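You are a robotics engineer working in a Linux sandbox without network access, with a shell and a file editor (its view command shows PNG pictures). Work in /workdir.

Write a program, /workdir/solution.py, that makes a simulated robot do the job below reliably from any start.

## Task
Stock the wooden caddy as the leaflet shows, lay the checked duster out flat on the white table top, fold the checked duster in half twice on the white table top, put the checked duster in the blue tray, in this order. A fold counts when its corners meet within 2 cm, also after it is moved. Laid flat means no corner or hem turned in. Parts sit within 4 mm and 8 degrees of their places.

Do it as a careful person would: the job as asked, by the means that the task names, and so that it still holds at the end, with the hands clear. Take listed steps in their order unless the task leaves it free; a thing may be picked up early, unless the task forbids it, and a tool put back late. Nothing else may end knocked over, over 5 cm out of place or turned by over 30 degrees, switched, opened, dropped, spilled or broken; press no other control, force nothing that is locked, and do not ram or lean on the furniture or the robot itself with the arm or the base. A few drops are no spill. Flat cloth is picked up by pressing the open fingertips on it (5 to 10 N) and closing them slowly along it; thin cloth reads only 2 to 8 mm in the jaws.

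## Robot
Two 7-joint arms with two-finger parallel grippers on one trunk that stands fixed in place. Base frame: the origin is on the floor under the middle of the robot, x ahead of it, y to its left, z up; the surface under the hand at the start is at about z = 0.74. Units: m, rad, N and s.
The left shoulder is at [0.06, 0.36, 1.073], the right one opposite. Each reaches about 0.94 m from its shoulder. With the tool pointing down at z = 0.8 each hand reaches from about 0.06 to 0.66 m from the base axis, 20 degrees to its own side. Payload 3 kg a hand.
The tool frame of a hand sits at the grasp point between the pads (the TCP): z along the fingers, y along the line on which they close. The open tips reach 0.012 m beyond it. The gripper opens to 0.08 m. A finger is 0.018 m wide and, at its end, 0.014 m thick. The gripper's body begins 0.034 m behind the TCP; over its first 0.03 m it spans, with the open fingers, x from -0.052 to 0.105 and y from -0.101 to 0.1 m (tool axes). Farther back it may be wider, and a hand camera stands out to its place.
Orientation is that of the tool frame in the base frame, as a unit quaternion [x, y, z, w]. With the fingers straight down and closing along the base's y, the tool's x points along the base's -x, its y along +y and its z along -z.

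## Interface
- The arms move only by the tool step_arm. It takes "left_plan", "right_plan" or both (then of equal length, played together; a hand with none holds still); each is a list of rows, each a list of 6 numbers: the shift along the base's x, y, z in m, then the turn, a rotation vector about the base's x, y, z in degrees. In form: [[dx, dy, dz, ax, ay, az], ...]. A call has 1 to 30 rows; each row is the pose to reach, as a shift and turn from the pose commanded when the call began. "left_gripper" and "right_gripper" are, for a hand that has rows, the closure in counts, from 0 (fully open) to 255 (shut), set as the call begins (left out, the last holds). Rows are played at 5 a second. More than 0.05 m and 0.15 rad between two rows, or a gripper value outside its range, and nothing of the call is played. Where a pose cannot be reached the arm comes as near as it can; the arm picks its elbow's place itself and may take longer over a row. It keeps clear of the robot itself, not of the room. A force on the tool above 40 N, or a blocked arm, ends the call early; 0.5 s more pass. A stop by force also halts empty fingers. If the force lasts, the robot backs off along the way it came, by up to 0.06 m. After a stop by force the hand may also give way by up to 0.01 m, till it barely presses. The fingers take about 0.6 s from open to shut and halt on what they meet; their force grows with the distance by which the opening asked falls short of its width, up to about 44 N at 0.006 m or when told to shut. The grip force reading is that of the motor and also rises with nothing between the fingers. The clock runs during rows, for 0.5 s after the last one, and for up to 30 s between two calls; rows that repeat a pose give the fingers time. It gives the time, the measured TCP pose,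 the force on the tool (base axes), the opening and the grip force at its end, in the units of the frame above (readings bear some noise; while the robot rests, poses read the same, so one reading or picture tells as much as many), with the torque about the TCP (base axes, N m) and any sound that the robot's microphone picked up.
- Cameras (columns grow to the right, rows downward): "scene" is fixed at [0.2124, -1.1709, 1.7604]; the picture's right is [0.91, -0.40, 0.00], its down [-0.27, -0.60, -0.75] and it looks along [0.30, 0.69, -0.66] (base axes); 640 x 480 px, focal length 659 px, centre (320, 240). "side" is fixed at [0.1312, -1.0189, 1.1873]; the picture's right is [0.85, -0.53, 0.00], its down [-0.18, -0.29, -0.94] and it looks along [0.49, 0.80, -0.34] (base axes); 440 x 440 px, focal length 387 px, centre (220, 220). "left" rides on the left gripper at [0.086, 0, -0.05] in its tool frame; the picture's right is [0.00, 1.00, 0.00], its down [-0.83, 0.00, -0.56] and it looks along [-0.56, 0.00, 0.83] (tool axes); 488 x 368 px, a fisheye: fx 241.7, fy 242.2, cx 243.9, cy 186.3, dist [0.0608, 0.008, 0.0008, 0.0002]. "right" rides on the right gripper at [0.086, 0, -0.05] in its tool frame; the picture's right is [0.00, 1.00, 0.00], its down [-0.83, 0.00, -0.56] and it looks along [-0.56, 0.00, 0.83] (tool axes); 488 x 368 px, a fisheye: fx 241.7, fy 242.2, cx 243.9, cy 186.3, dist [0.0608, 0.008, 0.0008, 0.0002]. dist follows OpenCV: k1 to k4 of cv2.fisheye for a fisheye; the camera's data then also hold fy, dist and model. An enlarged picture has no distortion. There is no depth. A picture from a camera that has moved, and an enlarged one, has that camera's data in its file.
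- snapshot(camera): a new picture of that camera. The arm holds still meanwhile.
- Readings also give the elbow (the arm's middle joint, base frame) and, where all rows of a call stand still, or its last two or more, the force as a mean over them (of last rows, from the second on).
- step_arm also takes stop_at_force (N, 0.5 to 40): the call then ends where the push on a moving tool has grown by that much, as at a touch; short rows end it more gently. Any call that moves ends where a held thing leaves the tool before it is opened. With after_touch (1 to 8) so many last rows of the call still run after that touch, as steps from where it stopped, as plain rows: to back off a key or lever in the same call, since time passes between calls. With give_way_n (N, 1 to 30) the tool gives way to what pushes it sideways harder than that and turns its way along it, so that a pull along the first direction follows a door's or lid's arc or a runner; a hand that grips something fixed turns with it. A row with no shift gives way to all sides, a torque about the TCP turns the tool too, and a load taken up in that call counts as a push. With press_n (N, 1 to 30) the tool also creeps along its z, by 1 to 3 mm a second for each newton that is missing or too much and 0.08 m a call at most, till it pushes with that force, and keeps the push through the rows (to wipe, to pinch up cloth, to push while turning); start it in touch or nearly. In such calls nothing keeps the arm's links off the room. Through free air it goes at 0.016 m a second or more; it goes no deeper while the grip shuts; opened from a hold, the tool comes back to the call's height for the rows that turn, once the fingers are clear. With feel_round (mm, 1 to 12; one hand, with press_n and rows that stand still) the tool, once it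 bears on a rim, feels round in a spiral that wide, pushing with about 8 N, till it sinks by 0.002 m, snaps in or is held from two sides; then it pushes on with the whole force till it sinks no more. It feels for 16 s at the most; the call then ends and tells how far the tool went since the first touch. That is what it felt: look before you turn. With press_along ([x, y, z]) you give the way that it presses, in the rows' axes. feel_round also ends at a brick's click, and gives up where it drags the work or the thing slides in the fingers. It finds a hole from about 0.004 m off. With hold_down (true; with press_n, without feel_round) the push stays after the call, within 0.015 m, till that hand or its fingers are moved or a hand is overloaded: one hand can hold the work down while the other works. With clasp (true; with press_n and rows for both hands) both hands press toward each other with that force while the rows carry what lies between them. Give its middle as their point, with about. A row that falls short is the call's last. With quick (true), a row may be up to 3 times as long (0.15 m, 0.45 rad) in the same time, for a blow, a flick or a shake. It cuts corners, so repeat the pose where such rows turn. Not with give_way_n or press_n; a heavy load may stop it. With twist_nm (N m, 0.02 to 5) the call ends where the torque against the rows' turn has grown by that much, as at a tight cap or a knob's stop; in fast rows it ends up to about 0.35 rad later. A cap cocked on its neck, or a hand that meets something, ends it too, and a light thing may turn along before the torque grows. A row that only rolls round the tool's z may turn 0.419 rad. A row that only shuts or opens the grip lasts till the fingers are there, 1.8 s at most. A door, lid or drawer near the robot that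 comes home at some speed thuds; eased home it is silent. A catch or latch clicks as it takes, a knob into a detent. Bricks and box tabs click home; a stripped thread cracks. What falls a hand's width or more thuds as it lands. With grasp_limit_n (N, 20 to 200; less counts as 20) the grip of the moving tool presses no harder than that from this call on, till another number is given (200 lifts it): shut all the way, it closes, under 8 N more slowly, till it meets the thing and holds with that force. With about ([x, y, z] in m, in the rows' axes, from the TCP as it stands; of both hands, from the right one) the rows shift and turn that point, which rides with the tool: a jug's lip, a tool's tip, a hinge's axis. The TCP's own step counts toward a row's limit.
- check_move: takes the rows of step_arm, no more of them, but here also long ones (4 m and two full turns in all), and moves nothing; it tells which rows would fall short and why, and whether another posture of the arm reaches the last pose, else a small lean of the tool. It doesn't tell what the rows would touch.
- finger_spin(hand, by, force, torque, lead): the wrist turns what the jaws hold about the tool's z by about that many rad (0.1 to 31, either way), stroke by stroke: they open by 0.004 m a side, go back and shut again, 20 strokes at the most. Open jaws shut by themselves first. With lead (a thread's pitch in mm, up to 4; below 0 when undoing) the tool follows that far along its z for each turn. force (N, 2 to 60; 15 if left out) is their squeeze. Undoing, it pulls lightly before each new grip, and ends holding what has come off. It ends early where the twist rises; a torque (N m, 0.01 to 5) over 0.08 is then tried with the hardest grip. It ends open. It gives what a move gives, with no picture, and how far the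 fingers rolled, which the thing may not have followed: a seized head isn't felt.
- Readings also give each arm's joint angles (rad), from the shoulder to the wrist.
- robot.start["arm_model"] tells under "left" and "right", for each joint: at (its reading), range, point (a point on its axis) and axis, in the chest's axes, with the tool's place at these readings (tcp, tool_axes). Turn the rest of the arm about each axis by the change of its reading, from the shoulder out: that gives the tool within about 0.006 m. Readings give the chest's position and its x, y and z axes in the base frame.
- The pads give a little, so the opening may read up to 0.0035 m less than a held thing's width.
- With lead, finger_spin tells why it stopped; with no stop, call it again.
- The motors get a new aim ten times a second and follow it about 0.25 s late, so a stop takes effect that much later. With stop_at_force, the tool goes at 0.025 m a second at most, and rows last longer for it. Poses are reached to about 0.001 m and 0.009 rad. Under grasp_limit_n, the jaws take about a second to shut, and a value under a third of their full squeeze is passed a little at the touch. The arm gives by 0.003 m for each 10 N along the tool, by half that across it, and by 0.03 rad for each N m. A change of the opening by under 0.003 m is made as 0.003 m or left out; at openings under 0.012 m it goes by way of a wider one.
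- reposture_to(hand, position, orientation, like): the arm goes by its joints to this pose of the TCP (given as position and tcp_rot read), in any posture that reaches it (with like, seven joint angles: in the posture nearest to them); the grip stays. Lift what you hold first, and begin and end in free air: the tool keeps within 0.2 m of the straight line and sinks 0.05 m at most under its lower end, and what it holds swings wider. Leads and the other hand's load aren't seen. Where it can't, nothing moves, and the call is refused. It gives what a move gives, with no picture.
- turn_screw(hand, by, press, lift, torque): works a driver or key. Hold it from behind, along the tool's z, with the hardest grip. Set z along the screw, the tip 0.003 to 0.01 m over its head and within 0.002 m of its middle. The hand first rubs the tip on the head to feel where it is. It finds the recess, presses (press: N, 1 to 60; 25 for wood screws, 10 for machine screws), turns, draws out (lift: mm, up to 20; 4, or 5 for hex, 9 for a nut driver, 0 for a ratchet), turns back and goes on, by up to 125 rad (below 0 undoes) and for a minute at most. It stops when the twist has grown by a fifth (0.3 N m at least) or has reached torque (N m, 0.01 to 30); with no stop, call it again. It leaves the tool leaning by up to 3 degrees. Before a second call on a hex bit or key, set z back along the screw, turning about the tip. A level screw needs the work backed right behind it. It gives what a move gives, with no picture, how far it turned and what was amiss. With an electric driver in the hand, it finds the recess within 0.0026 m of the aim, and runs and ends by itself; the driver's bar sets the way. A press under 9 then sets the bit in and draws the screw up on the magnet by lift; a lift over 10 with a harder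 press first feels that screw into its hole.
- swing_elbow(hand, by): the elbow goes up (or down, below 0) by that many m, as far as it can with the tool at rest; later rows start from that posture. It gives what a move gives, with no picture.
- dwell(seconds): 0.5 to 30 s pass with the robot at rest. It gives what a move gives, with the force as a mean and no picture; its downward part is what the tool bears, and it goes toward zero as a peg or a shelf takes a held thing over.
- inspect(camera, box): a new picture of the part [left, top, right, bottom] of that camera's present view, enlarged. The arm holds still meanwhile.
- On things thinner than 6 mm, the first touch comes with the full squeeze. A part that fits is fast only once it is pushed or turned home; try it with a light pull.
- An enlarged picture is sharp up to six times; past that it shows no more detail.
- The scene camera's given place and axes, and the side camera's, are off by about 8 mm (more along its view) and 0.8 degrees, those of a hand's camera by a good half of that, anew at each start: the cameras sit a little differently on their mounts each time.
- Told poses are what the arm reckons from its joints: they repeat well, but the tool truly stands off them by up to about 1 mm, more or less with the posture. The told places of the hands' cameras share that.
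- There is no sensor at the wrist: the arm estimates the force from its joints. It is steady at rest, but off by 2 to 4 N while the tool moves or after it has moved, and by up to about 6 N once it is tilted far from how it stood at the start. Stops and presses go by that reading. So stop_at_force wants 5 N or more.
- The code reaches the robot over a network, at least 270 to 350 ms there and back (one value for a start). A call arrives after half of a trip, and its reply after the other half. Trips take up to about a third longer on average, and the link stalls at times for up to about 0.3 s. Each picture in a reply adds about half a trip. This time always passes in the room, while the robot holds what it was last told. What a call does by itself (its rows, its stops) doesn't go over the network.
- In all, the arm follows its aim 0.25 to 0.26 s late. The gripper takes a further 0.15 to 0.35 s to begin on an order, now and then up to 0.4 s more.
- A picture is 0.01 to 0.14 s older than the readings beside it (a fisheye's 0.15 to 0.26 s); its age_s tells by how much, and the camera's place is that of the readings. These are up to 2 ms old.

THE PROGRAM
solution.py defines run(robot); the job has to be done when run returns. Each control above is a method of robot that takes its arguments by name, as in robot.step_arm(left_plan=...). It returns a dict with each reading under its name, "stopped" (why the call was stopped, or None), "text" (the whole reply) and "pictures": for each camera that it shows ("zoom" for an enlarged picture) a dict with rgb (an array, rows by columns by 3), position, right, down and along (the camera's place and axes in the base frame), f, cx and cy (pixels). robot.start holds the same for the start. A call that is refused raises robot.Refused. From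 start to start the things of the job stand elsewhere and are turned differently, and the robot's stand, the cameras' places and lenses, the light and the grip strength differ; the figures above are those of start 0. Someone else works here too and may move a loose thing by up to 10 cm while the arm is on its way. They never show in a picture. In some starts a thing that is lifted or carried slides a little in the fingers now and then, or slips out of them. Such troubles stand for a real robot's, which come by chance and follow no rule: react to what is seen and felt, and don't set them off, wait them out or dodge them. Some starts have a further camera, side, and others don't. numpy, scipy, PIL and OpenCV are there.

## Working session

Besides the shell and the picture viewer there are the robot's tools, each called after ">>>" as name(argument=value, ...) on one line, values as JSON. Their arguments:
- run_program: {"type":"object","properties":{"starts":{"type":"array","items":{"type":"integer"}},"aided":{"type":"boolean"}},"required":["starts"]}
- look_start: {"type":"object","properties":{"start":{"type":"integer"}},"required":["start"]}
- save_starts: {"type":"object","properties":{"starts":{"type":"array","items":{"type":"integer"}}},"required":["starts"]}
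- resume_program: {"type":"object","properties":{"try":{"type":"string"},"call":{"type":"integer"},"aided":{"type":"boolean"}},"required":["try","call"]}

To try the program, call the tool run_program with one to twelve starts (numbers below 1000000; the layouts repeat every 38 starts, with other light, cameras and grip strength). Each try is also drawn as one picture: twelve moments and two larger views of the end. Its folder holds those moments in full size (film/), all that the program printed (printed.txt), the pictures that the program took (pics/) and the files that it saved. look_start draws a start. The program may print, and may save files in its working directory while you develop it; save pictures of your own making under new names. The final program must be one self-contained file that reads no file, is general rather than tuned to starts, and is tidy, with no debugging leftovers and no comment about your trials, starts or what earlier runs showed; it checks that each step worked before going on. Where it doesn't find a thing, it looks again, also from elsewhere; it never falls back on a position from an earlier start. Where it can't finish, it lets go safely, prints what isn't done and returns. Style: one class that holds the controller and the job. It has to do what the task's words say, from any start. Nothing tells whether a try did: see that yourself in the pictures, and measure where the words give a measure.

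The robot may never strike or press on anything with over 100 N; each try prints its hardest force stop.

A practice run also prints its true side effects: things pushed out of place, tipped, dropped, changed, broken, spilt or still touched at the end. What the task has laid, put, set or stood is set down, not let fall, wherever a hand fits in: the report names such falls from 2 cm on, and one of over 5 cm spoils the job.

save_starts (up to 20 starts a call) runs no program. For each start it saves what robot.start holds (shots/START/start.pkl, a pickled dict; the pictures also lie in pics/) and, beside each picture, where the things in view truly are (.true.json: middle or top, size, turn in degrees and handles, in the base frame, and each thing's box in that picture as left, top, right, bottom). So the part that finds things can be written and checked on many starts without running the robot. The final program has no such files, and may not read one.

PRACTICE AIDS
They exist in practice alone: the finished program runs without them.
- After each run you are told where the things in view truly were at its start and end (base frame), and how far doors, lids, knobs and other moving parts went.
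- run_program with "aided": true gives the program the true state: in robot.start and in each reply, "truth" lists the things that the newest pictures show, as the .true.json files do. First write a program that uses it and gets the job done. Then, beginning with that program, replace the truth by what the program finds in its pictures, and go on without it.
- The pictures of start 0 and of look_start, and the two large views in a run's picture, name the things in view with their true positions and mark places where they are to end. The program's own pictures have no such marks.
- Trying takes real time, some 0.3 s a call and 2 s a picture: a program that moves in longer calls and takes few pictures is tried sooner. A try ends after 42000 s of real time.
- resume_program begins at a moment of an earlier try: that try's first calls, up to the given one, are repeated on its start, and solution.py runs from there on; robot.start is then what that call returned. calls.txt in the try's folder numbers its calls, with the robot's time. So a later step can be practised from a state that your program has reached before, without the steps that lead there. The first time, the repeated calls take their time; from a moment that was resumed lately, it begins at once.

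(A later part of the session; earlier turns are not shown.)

View /workdir/view/a.png

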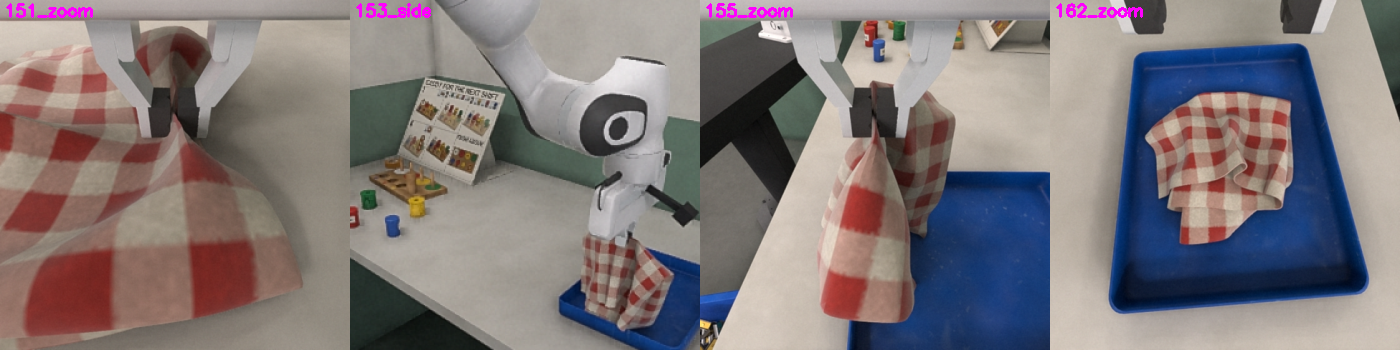

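```bash
cd /workdir && ls . src dev tools && wc -l src/*.py && cat src/a_head.py src/b_geometry.py src/c_control.py
```

```text
.:
dev
pics
runs
shots
solution.py
src
start0
tools
view

dev:
base.py
c1.py
c2.py
c3.py
c4.py
cam.py
e1.py
e10.py
e11.py
e12.py
e2.py
e3.py
e4.py
e5.py
e6.py
e7.py
e8.py
e9.py
h.py
hook.py
kin.py
r1.py
r2.py
r3.py
r4.py
states.py

src:
a_head.py
b_geometry.py
c_control.py
d_see.py
e_parts.py
f_stock.py
h_cloth.py

tools:
build.sh
layouts.py
lib.py
mont.py
show.py
sq.py
states.py
truth.py
use.sh
   60 src/a_head.py
  354 src/b_geometry.py
  295 src/c_control.py
  247 src/d_see.py
  255 src/e_parts.py
  266 src/f_stock.py
  108 src/h_cloth.py
 1585 total
"""Stock the caddy, lay the duster flat, fold it twice and put it in the tray.

Lengths are in metres and angles in radians, in the base frame unless said
otherwise. A pose is a 4 x 4 matrix; a place on the table is (x, y, yaw).
"""
import itertools
from collections import namedtuple

import cv2
import numpy as np
from scipy import ndimage
from scipy.optimize import least_squares
from scipy.spatial.transform import Rotation

HANDS = ("left", "right")
OTHER = {"left": "right", "right": "left"}
SIDE = {"left": 1.0, "right": -1.0}
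FULL_OPEN = 0.08
CAMERA_SEAT = np.array([0.086, 0.0, -0.05])

TABLE_Z = 0.74
TABLE_HALF = np.array([0.352, 0.685])
WALL_GAP = 0.0
TRAY_HALF = np.array([0.145, 0.1175])
TRAY_HEIGHT = 0.035
TRAY_FLOOR = 0.004
LEAFLET_HALF_WIDTH = 0.21
LEAFLET_HEIGHT = 0.265
LEAFLET_SETBACK = 0.096
LEAFLET_DEPTH = 0.193

HUES = {"red": 2, "amber": 32, "yellow": 49, "green": 141, "blue": 221}
BOARD_HALF = np.array([0.066, 0.126])
BOARD_Z = TABLE_Z + 0.018
PEG_RADIUS, PEG_Z, DISC_RADIUS = 0.005, TABLE_Z + 0.07, 0.026
HOLE_RADIUS, HOLE_Z, DOT_RADIUS, DOT_X = 0.0173, TABLE_Z + 0.006, 0.0063, -0.056
POST_RADIUS, POST_Z, POST_XY = 0.014, TABLE_Z + 0.08, (-0.031, -0.088)
CARRY_Z = POST_Z + 0.02
JAW_PLAY = 0.011
SPINS = np.radians(np.arange(0, 360, 10))
HEAP_Z = TABLE_Z + 0.07
PINCH_Z = 0.014
HOVER = 0.08

# A round part: its radius, the radius of its bore, its height, its outer rims as (radius, height),
# how high over its foot it is gripped, and the height at which it enters its seat.
Shape = namedtuple("Shape", "name radius bore height rims grip mouth")
SPOOL = Shape("spool", 0.022, 0.0058, 0.044, ((0.022, 0.0), (0.022, 0.044)), 0.033, PEG_Z)
POT = Shape("pot", 0.018, 0.0, 0.048, ((0.016, 0.002), (0.018, 0.039), (0.018, 0.048)), 0.041, BOARD_Z)
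ROLL = Shape("tape roll", 0.027, 0.017, 0.019, ((0.027, 0.0), (0.027, 0.019)), 0.02, POST_Z)

# A part: where its foot is and which way its axis points. The leaflet's steps give that in the caddy's frame.
Part = namedtuple("Part", "colour shape spot axis", defaults=[(0.0, 0.0, 1.0)])
STOCK = (Part("green", SPOOL, (0.036, -0.093, BOARD_Z)), Part("yellow", SPOOL, (0.036, -0.031, BOARD_Z)),
         Part("red", SPOOL, (0.036, 0.031, BOARD_Z)), Part("white", SPOOL, (0.036, 0.093, BOARD_Z)),
         Part("yellow", POT, (-0.028, -0.019, HOLE_Z)), Part("red", POT, (-0.028, 0.037, HOLE_Z)),
         Part("blue", POT, (-0.028, 0.093, HOLE_Z)),
         *(Part("amber", ROLL, (*POST_XY, BOARD_Z + below * ROLL.height)) for below in range(3)))


def unit(vector):
    """The vector (or each vector of an array) scaled to length one."""
    vector = np.asarray(vector, float)
    return vector / np.maximum(np.linalg.norm(vector, axis=-1, keepdims=True), 1e-12)


def length(vector):
    """The length of a vector, or of each vector of an array."""
    return np.linalg.norm(vector, axis=-1)


def heading(angle):
    """The level unit vector of a yaw angle."""
    return np.stack([np.cos(angle), np.sin(angle)], -1)


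def bearing(vector):
    """The yaw angle of a level vector."""
    vector = np.asarray(vector)
    return np.arctan2(vector[..., 1], vector[..., 0])


def leftward(vector):
    """A level vector turned by a quarter turn to the left."""
    return np.stack([-vector[..., 1], vector[..., 0]], -1)


def wrap(angle):
    """The angle brought into -pi to pi."""
    return (angle + np.pi) % (2 * np.pi) - np.pi


def at_height(xy, z):
    """Level points with a height added."""
    xy = np.asarray(xy, float)[..., :2]
    return np.concatenate([xy, np.broadcast_to(z, xy.shape[:-1])[..., None]], -1)


def to_base(place, points):
    """Points given in the frame of a place (or of many places), in the base frame."""
    place, points = np.asarray(place, float), np.asarray(points, float)
    ahead = heading(place[..., 2])
    xy = place[..., :2] + points[..., :1] * ahead + points[..., 1:2] * leftward(ahead)
    return xy if points.shape[-1] == 2 else at_height(xy, points[..., 2])


def to_local(place, points):
    """Level points of the base frame, in the frame of a place."""
    place = np.asarray(place, float)
    offset, ahead = np.asarray(points)[..., :2] - place[..., :2], heading(place[..., 2])
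    return np.stack([(offset * ahead).sum(-1), (offset * leftward(ahead)).sum(-1)], -1)


def within(place, half, points):
    """Which points lie over the rectangle of these half sides at a place."""
    return (np.abs(to_local(place, points)) < half).all(-1)


def rigid(rotation, position):
    """The pose with this rotation matrix and position."""
    result = np.eye(4)
    result[:3, :3], result[:3, 3] = rotation, position
    return result


def upright(position, yaw=0.0):
    """The pose at a position that is only turned about the vertical."""
    return rigid(Rotation.from_rotvec([0.0, 0.0, yaw]).as_matrix(), position)


def transform(frame, points):
    """Points carried along by a pose."""
    return np.asarray(points) @ frame[:3, :3].T + frame[:3, 3]


def tool_pose(position, yaw=0.0, lean=(0.0, 0.0)):
    """A hand with its fingers down, its camera facing yaw and its jaws closing across that.

    lean is a level vector: the fingers point that way, tilted by its length.
    """
    tilt = Rotation.from_rotvec([lean[1], -lean[0], 0.0]) * Rotation.from_rotvec([0.0, 0.0, yaw])
    return rigid(tilt.as_matrix() @ np.diag([-1.0, 1.0, -1.0]), position)


def camera_pose(eye, yaw, lean):
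    """The tool pose, turned as in tool_pose, that has the hand's camera at eye."""
    pose = tool_pose(eye, yaw, lean)
    return rigid(pose[:3, :3], transform(pose, -CAMERA_SEAT))


def shifted(pose, up=0.0, level=(0.0, 0.0)):
    """The pose moved upward and along a level vector."""
    return rigid(pose[:3, :3], pose[:3, 3] + [level[0], level[1], up])


def turn_between(first, second):
    """The rotation vectors that take the first poses' axes to the second's."""
    change = second[..., :3, :3] @ np.swapaxes(first[..., :3, :3], -1, -2)
    return Rotation.from_matrix(change.reshape(-1, 3, 3)).as_rotvec().reshape(change.shape[:-1])


def subdivide(paths, step, swing):
    """Paths (per hand: alternatives x waypoints) cut into short moves that keep in step."""
    pieces = {hand: [path[:, :1]] for hand, path in paths.items()}
    for k in range(1, next(iter(paths.values())).shape[1]):
        legs = {hand: (path[:, k, :3, 3] - path[:, k - 1, :3, 3], turn_between(path[:, k - 1], path[:, k]))
                for hand, path in paths.items()}
        count = 1 + int(max(max(length(shift).max() / step, length(turn).max() / swing)
                            for shift, turn in legs.values()))
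        for hand, (shift, turn) in legs.items():
            for share in np.arange(1, count + 1) / count:
                poses = paths[hand][:, k - 1].copy()
                poses[:, :3, :3] = Rotation.from_rotvec(share * turn).as_matrix() @ poses[:, :3, :3]
                poses[:, :3, 3] += share * shift
                pieces[hand].append(poses[:, None])
    return {hand: np.concatenate(poses, 1) for hand, poses in pieces.items()}


def block(place, half, top, radius=0.0):
    """An obstacle: a box with rounded upright edges that stands on the floor."""
    return np.array([*place, *half, radius, top], float)


def side_gap(obstacle, points):
    """The level distance of points from an obstacle, below zero inside it."""
    beyond = np.abs(to_local(obstacle[:3], points)) - obstacle[3:5]
    return length(np.maximum(beyond, 0)) + np.minimum(beyond.max(-1), 0) - obstacle[5]


def gap(obstacles, points):
    """The distance of points from the nearest obstacle, below zero inside one."""
    least = np.full(points.shape[:-1], 1.0)
    for obstacle in obstacles:
        near = points[..., 2] < obstacle[6] + 0.12
        aside, above = side_gap(obstacle, points[near]), points[near][:, 2] - obstacle[6]
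        distance = np.hypot(np.maximum(aside, 0), np.maximum(above, 0)) + np.minimum(np.maximum(aside, above), 0)
        least[near] = np.minimum(least[near], distance)
    return least


def rectangle(half):
    """The corners of a rectangle about the origin, anticlockwise."""
    return np.array([[1, 1], [-1, 1], [-1, -1], [1, -1]]) * np.asarray(half, float)


def along_sides(corners, count=24):
    """Points spread over the sides of a polygon: the first of each side, then the second, and so on."""
    return np.concatenate(np.linspace(corners, np.roll(corners, -1, 0), count))


def grid(*axes):
    """All combinations of the values on the axes, one a row."""
    return np.stack(np.meshgrid(*axes, indexing="ij"), -1).reshape(-1, len(axes))


def project(view, points):
    """The pixels at which a view shows points."""
    local = (np.asarray(points) - view["frame"][:3, 3]) @ view["frame"][:3, :3]
    if view["dist"] is None:
        scale = 1 / np.maximum(local[..., 2], 1e-4)
    else:
        radius = np.maximum(np.hypot(local[..., 0], local[..., 1]), 1e-9)
        angle = np.arctan2(radius, local[..., 2])
        scale = angle * np.polyval([*view["dist"][::-1], 1.0], angle ** 2) / radius
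    return view["centre"] + view["focal"] * local[..., :2] * scale[..., None]


def sight_lines(view, pixels):
    """The directions in which a view's pixels look."""
    flat = (np.asarray(pixels, float) - view["centre"]) / view["focal"]
    if view["dist"] is None:
        local = unit(at_height(flat, 1.0))
    else:
        angles = np.linspace(0, 1.6, 800)
        angle = np.interp(length(flat), angles * np.polyval([*view["dist"][::-1], 1.0], angles ** 2), angles)
        local = at_height(unit(flat) * np.sin(angle)[..., None], np.cos(angle))
    return local @ view["frame"][:3, :3].T


def ground(view):
    """Where the sight line of each pixel of a view meets the plane of the table."""
    rows, columns = view["image"].shape[:2]
    lines = sight_lines(view, np.stack(np.meshgrid(np.arange(columns), np.arange(rows)), -1))
    eye = view["frame"][:3, 3]
    return eye + lines * (TABLE_Z - eye[2]) / np.minimum(lines[..., 2:], -0.01)


def sample(view, points, image=None):
    """What a view (or an image made of it) shows at points; NaN where they are hidden."""
    image = view["image"] if image is None else image
    pixels = project(view, points).astype(np.float32)
    count = pixels.size // 2
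    rows = np.resize(pixels, (count // 1024 + 1, 1024, 2))
    values = cv2.remap(image, rows, None, cv2.INTER_LINEAR, borderValue=(np.nan,) * 4)
    return values.reshape(-1, *image.shape[2:])[:count].reshape(*pixels.shape[:-1], *image.shape[2:])


def level_grid(centre, reach, step, z):
    """A square raster of points about a centre; columns run along x and rows along y."""
    ticks = np.arange(-round(reach / step), round(reach / step) + 1) * step
    return at_height(np.stack(np.meshgrid(ticks, ticks), -1) + np.asarray(centre)[:2], z)


def lightness(image):
    """High on the table and on most things on it, low on the green walls and the dark floor."""
    red, green, blue = np.moveaxis(np.log(image + 8), -1, 0)
    return np.maximum(red, blue) - 5 * np.clip(np.minimum(green - red, 3 * (green - blue)), 0, 0.2)


def blueness(image):
    """High on what is blue."""
    return 2 * np.clip(np.log((image[..., 2] + 8) / (image[..., :2].max(-1) + 8)), 0, 0.5)


def tint(image, colour):
    """From 0 to 1: how clearly each pixel has a colour. White stands for any light grey."""
    hue, saturation, value = np.moveaxis(cv2.cvtColor(np.nan_to_num(image), cv2.COLOR_RGB2HSV), -1, 0)
    if colour == "white":
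        share = np.clip((0.25 - saturation) / 0.1, 0, 1) * np.clip((value - 70) / 40, 0, 1)
    else:
        least = 0.25 if colour == "amber" else 0.35
        off = np.abs((hue - HUES[colour] + 180) % 360 - 180)
        share = np.clip((saturation - least) / 0.15, 0, 1) * np.clip((11 - off) / 4, 0, 1) * (value > 25)
    return np.where(np.isfinite(image[..., 0]), share, np.nan).astype(np.float32)


def reddish(image):
    """From 0 to 1: how clearly each pixel is red or pink, as three in four of the duster's checks are."""
    red, green, blue = np.moveaxis(np.log(image + 8), -1, 0)
    return np.clip((red - green - 1.5 * np.abs(green - blue) - 0.05) / 0.08, 0, 1)


def ring_mean(image, inner, outer):
    """At each pixel, the mean of an image between two radii (in pixels)."""
    distance = length(level_grid((0, 0), outer + 1, 1, 0))
    ring = np.clip(np.minimum(outer - distance, distance - inner) + 0.5, 0, 1)
    return cv2.filter2D(image, -1, ring / ring.sum())


def circle(centre, radius, count=40):
    """Points on a level circle."""
    return np.asarray(centre) + at_height(radius * heading(np.linspace(0, 2 * np.pi, count, endpoint=False)), 0.0)


def rim(centre, radius, count=40):
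    """Short strokes (pairs of points) along a level circle."""
    points = circle(centre, radius, count)
    return np.stack([points, points + 0.01 * at_height(leftward(points - centre), 0.0)], 1)


def pose_of(part):
    """The pose of a part (or of many), with z along its axis and y level."""
    axis = unit(part.axis)
    across = at_height(leftward(heading(bearing(axis))), 0.0)
    pose = np.tile(np.eye(4), (*axis.shape[:-1], 1, 1))
    pose[..., :3, :] = np.stack([np.cross(across, axis), across, axis, part.spot], -1)
    return pose


def middle_of(part):
    """The middle of a part."""
    return part.spot + unit(part.axis) * part.shape.height / 2


def flipped(part):
    """A part turned end over end."""
    return part._replace(spot=2 * middle_of(part) - part.spot, axis=-unit(part.axis))


def stands(part):
    """Whether a part stands upright on the table."""
    return part.axis[2] > 0.99 and part.spot[2] < TABLE_Z + 0.002


def hull_of(part, margin=0.003):
    """Points that span a part (or each of many)."""
    points = np.vstack([circle([0, 0, up + np.sign(up - 0.01) * margin], radius + margin, 24)
                        for radius, up in part.shape.rims])
    pose = pose_of(part)
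    return points @ np.swapaxes(pose[..., :3, :3], -1, -2) + pose[..., None, :3, 3]


def block_of(part):
    """A part as an obstacle."""
    rise, level, (_, radius, _, height, *_) = abs(part.axis[2]), length(part.axis[:2]), part.shape
    return block([*middle_of(part)[:2], bearing(part.axis)], (level * height / 2, (1 - rise) * radius),
                 middle_of(part)[2] + rise * height / 2 + level * radius, rise * radius)


def hull_of_block(obstacle, margin=0.003):
    """Points that span what stands of an obstacle above the table."""
< truncated lines 419-535 >
...+ "_plan"] = np.hstack([poses[:, :3, 3] - start[:3, 3],
                                                       np.degrees(turn_between(start, poses))]).tolist()
                if opening is not None:
                    arguments[hand + "_gripper"] = int(round(255 * (1 - opening / FULL_OPEN)))
            reply = self.order("step_arm", **arguments)
            short = "out of reach" in reply["text"]
            for hand in paths:
                strayed = reply["stopped"] or short or "press_n" in options
                self.aim[hand] = self.pose(hand) if strayed else rows[hand][0, first:first + 30][-1]
            if short or (reply["stopped"] and not {"stop_at_force", "press_n"} & set(options)):
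                raise RuntimeError(reply["stopped"] or "a pose was out of reach")
            if reply["stopped"]:
                return True
        return False

    def set_jaws(self, hands, opening, **options):
        """Open or shut the jaws of hands that stay where they are."""
        self.move({hand: [self.aim[hand]] for hand in hands}, opening=opening, **options)

    def travel(self, hand, goal):
        """Take an arm through free air to the joint angles goal, if need be by a detour."""
        start = self.joints(hand)
        if np.abs(goal - start).max() < 0.02:
            return
        ends = np.array([start, goal])
        routes = [[]]
        for rise in (0.07, 0.16):
            raised = np.array([shifted(pose, rise) for pose in self.flange(hand, ends)])
            above = self.solve(hand, ends, raised, 8)[0]
            routes += [[above[0]], [above[1]], [above[0], above[1]]]
        if hand in self.rest:
            routes += [[self.rest[hand]], [above[0], self.rest[hand], above[1]]]
        rooms = [self.route_room(hand, [start, *route, goal]) for route in routes]
        wanted = min(0.025, max(rooms) - 0.002)
        if max(rooms) < min(0.002, self.route_room(hand, [start, start]) - 0.002):
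            raise RuntimeError(f"the {hand} arm has no free way")
        for posture in [*next(route for route, room in zip(routes, rooms) if room >= wanted), goal]:
            self.reposture(hand, posture)

    def reposture(self, hand, posture):
        """Turn an arm's joints evenly to a posture, in two legs if the tool would swing wide."""
        joints = np.linspace(self.joints(hand), posture, 13)
        poses = self.flange(hand, joints)
        tips = poses[:, :3, 3]
        if (min(tips[[0, -1], 2]) - tips[:, 2].min() > 0.035
                or length(tips - np.linspace(tips[0], tips[-1], 13)).max() > 0.15):
            self.reposture(hand, joints[6])
        reply = self.order("reposture_to", hand=hand, position=tips[-1].tolist(), like=posture.tolist(),
                           orientation=Rotation.from_matrix(poses[-1, :3, :3]).as_quat().tolist())
        self.aim[hand] = self.pose(hand) if reply["stopped"] else poses[-1]
        if reply["stopped"]:
            raise RuntimeError(reply["stopped"])

    def park(self, hand):
        """Draw an arm back to its own side, clear of the work."""
        if hand not in self.rest:
            shoulder, side = self.arms[hand]["points"][0, :2], SIDE[hand]
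            choices = [(abs(swing - 0.6) + 4 * reach,
                        [tool_pose(at_height(shoulder + reach * heading(side * swing), TABLE_Z + 0.3), side * swing)])
                       for swing in np.arange(-0.6, 0.9, 0.15) for reach in (0.33, 0.39)]
            found = self.plan({hand: choices}, margin=0.04)
            if found is None:
                raise RuntimeError(f"the {hand} arm has no place to wait")
            self.rest[hand] = found[hand]["posture"]
        self.travel(hand, self.rest[hand])

    # ------------------------------------------------------------ arm model and planning

    def arm_model(self, hand):
        """The joints of an arm in the base frame, and balls that fill its links."""
        told = self.robot.start["arm_model"][hand]
        chest = rigid(np.transpose(self.robot.start["chest axes"]), self.robot.start["chest position"])
        points, axes = transform(chest, told["point"]), unit(np.array(told["axis"]) @ chest[:3, :3].T)
        tool = chest @ rigid(Rotation.from_matrix(np.transpose(told["tool_axes"])).as_matrix(), told["tcp"])
        upper = unit(points[2] - points[1])
        fore = axes[4] * np.sign(axes[4] @ (points[4] - points[3]))
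        inward, fingers = -SIDE[hand] * axes[5], tool[:3, 2]
        hub = tool[:3, 3] + fingers * ((points[5] - tool[:3, 3]) @ fingers)
        balls = [(2, points[1] + along * upper, 0.06) for along in (0.12, 0.22)]
        balls += [(3, points[3] + across * axes[3], 0.057) for across in (-0.06, 0.0, 0.06)]
        balls += [(4, points[4] - back * fore + across * inward, radius) for back, across, radius in (
            (0.29, 0.0, 0.06), (0.22, 0.0, 0.06), (0.17, 0.045, 0.05), (0.12, 0.075, 0.038),
            (0.07, 0.085, 0.038), (0.0, 0.08, 0.052), (0.0, 0.04, 0.05), (0.0, -0.005, 0.05))]
        balls += [(5, hub + along * fingers, 0.047) for along in (-0.035, 0.0, 0.04, 0.075)]
        low, high = np.transpose(told["range"])
        return {"zero": np.array(told["at"]), "low": low + 0.04, "high": high - 0.04, "points": points, "axes": axes,
                "tool": tool, "links": np.array([ball[0] for ball in balls]),
                "balls": np.array([[*ball[1], ball[2]] for ball in balls])}

    @staticmethod
    def gripper_balls(opening):
        """Balls (x, y, z, radius in the tool frame) that fill the gripper; the fingers come first."""
        fingers = [(0.0, side * (opening / 2 + out), z, radius)
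                   for out, z, radius in ((0.007, 0.004, 0.0085), (0.008, -0.008, 0.009),
                                          (0.013, -0.02, 0.01), (0.016, -0.032, 0.012)) for side in (-1, 1)]
        body = [(0.0, y, -0.057, 0.023) for y in np.linspace(-0.081, 0.081, 9)]
        body += [(0.0, y, -0.09, 0.026) for y in np.linspace(-0.078, 0.078, 5)]
        fittings = [(-0.034, 0.0, -0.064, 0.024), (0.089, 0.0, -0.067, 0.021), (0.056, 0.0, -0.087, 0.014),
                    (-0.048, 0.048, -0.135, 0.026), (-0.048, -0.048, -0.135, 0.026)]
        return np.array(fingers + body + fittings)

    def link_frames(self, hand, joints):
        """How each link has moved from the model's posture, for rows of joint angles."""
        arm = self.arms[hand]
        turns = (joints - arm["zero"])[..., None] * arm["axes"]
        frames = np.zeros((len(joints), 7, 4, 4))
        frames[..., :3, :3] = Rotation.from_rotvec(turns.reshape(-1, 3)).as_matrix().reshape(-1, 7, 3, 3)
        frames[..., :3, 3] = arm["points"] - np.einsum("nkij,kj->nki", frames[..., :3, :3], arm["points"])
        frames[..., 3, 3] = 1
        for k in range(1, 7):
            frames[:, k] = frames[:, k - 1] @ frames[:, k]
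        return frames

    def flange(self, hand, joints):
        """The tool poses for rows of joint angles."""
        return self.link_frames(hand, joints)[:, 6] @ self.arms[hand]["tool"]

    def body(self, hand, joints, opening, laden=False):
        """Centres (per row of joint angles) and radii of the balls of gripper, arm and, if laden, what it holds."""
        arm, gripper = self.arms[hand], self.gripper_balls(opening)
        gripper = np.vstack([gripper, self.load[hand]]) if laden else gripper
        centres = np.vstack([transform(arm["tool"], gripper[:, :3]), arm["balls"][:, :3]])
        frames = self.link_frames(hand, joints)[:, np.r_[np.full(len(gripper), 6), arm["links"]], :3]
        return (np.einsum("nkij,kj->nki", frames[..., :3], centres) + frames[..., 3],
                np.r_[gripper[:, 3], arm["balls"][:, 3]])

    def solve(self, hand, joints, goals, rounds):
        """Move rows of joint angles by the least change toward poses; also tells which get there."""
        arm = self.arms[hand]
        for remaining in range(rounds, -1, -1):
            frames = self.link_frames(hand, joints)
            tools = frames[:, 6] @ arm["tool"]
            error = np.hstack([goals[:, :3, 3] - tools[:, :3, 3], 0.3 * turn_between(tools, goals)])
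            if remaining == 0 or np.abs(error).max() < 1e-5:
                break
            axes = np.einsum("nkij,kj->nki", frames[..., :3, :3], arm["axes"])
            points = np.einsum("nkij,kj->nki", frames[..., :3, :3], arm["points"]) + frames[..., :3, 3]
            rates = np.concatenate([np.cross(axes, tools[:, None, :3, 3] - points), 0.3 * axes], 2)
            normal = rates.transpose(0, 2, 1) @ rates + 1e-4 * np.eye(6)
            change = (rates @ np.linalg.solve(normal, error[..., None]))[..., 0]
            change /= np.maximum(np.abs(change).max(1, keepdims=True) / 0.5, 1)
            joints = np.clip(joints + change, arm["low"], arm["high"])
        wrist = frames[:, 4, :3, :3] @ arm["points"][4] + frames[:, 4, :3, 3]
        return joints, (length(error) < 0.001) & (length(wrist - arm["points"][0]) < 0.711)

    def obstacles(self, without=None):
        """All that the arms must keep off but the table top; without is a part to leave out."""
        found = [block([*to_base(self.table, way * (TABLE_HALF + WALL_GAP + 2)), self.table[2]], (2, 2), 3.0)
                 for way in np.eye(2)]
        if self.leaflet is None:
            found.append(block([*to_base(self.table, [0.22, 0]), self.table[2]], (0.12, TABLE_HALF[1]),
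                               TABLE_Z + LEAFLET_HEIGHT))
        for share in np.linspace(0, 1, 8, endpoint=False) if self.leaflet is not None else ():
            front = share * LEAFLET_SETBACK
            found.append(block([*to_base(self.leaflet, [(front + LEAFLET_DEPTH) / 2, 0]), self.leaflet[2]],
                               ((LEAFLET_DEPTH - front) / 2, LEAFLET_HALF_WIDTH),
                               TABLE_Z + (share + 0.125) * LEAFLET_HEIGHT))
        for way in np.vstack([np.eye(2), -np.eye(2)]) if self.tray is not None else ():
            found.append(block([*to_base(self.tray, way * (TRAY_HALF - 0.002)), self.tray[2]],
                               np.where(way, 0.002, TRAY_HALF), TABLE_Z + TRAY_HEIGHT))
        return found + self.caddy_obstacles(without)

    def room(self, centres, radii, obstacles):
        """How far rows of balls keep from obstacles and, the fingers apart, from the table."""
        over_table = (centres[..., 8:, 2] - radii[8:]).min(-1) - TABLE_Z
        return np.minimum((gap(obstacles, centres) - radii).min(-1), over_table)

    @staticmethod
    def room_between(first, second):
        """How far two arms, each given as centres and radii, keep apart beyond what the robot demands."""
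        distance = length(first[0][..., :, None, :] - second[0][..., None, :, :])
        return (distance - first[1][:, None] - second[1]).min((-1, -2)) - 0.025

    def idle_body(self, hand):
        """The balls of an arm as it stands."""
        return self.body(hand, self.joints(hand)[None], self.opening(hand))

    def route_room(self, hand, postures):
        """The least room on a way by the joints through postures."""
        joints = np.vstack([np.linspace(start, end, 24) for start, end in zip(postures, postures[1:])])
        centres, radii = body = self.body(hand, joints, self.opening(hand), laden=True)
        return min(self.room(*body, self.obstacles()).min(), (centres[..., 2] - radii).min() - TABLE_Z,
                   self.room_between(body, self.idle_body(OTHER[hand])).min())

    def trace(self, hand, paths, elbows):
        """The joint angles along finely cut paths, and which of the paths the arm can follow."""
        side, first = SIDE[hand], paths[:, 0]
        toward = bearing(first[:, :2, 3] - 0.2 * first[:, :2, 2] - self.arms[hand]["points"][0, :2])
        roll = side * (bearing(first[:, :2, 1] - leftward(first[:, :2, 0])) - np.pi / 2 - toward)
        middle = (self.arms[hand]["low"][6] + self.arms[hand]["high"][6]) / 2
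        joints = np.tile([0.0, 0.4, 0.0, 1.9, 0.0, 0.9, 0.0], (len(paths), 1))
        joints[:, 0], joints[:, 2] = -side * toward - 0.8 * elbows, elbows
        joints[:, 6] = middle + wrap(roll - middle)
        joints, able = self.solve(hand, joints, first, 14)
        course = np.repeat(joints[:, None], paths.shape[1], 1)
        for k in range(1, paths.shape[1]):
            live = np.flatnonzero(able)
            if len(live):
                course[live, k], able[live] = self.solve(hand, course[live, k - 1], paths[live, k], 3)
        return course, able

    def plan(self, choices, opening=FULL_OPEN, margin=0.01, obstacles=None):
        """The cheapest of each hand's (cost, waypoints) choices that the arms can follow together.

        Gives, per hand, the choice's index, path, cost and starting posture, or None.
        """
        obstacles = self.obstacles() if obstacles is None else obstacles
        fine = subdivide({hand: np.array([path for _, path in options]) for hand, options in choices.items()},
                         0.06, 0.35)
        ranked = {}
        for hand, options in choices.items():
            index, elbows = np.tile(np.arange(len(options)), 3), np.repeat([0.0, -0.7, 0.7], len(options))
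            course, able = self.trace(hand, fine[hand][index], elbows)
            if not able.any():
                return None
            course, index, elbows = course[able], index[able], elbows[able]
            centres, radii = self.body(hand, course.reshape(-1, 7), opening)
            centres = centres.reshape(*course.shape[:2], -1, 3)
            room = self.room(centres, radii, obstacles).min(1)
            cost = (np.array([options[i][0] for i in index]) + 0.2 * np.abs(elbows)
                    + 40 * np.maximum(margin + 0.012 - room, 0) + 0.02 * length(course[:, 0] - self.joints(hand)))
            ranked[hand] = [{"index": index[i], "path": options[index[i]][1], "cost": cost[i],
                             "posture": course[i, 0], "body": (centres[i], radii)}
                            for i in np.argsort(cost) if room[i] >= margin][:40]
        for picks in sorted(itertools.product(*ranked.values()), key=lambda ps: sum(p["cost"] for p in ps)):
            bodies = [pick["body"] for pick in picks]
            idle = OTHER[next(iter(choices))]
            if len(picks) == 1:
                bodies.append(self.body(idle, self.rest.get(idle, self.joints(idle))[None], FULL_OPEN))
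            if self.room_between(*[(c[:1], r) for c, r in bodies]).min() > 0.005 \
                    and self.room_between(*bodies).min() > 0.005:
                return dict(zip(choices, picks))
        return None

    def take_up(self, plan):
        """Bring the arms to the start of a plan; an arm that has no part in it waits aside."""
        for hand in HANDS:
            if hand not in plan:
                self.park(hand)
        for hand in sorted(plan, key=lambda h: -self.route_room(h, [self.joints(h), plan[h]["posture"]])):
            self.travel(hand, plan[hand]["posture"])
```

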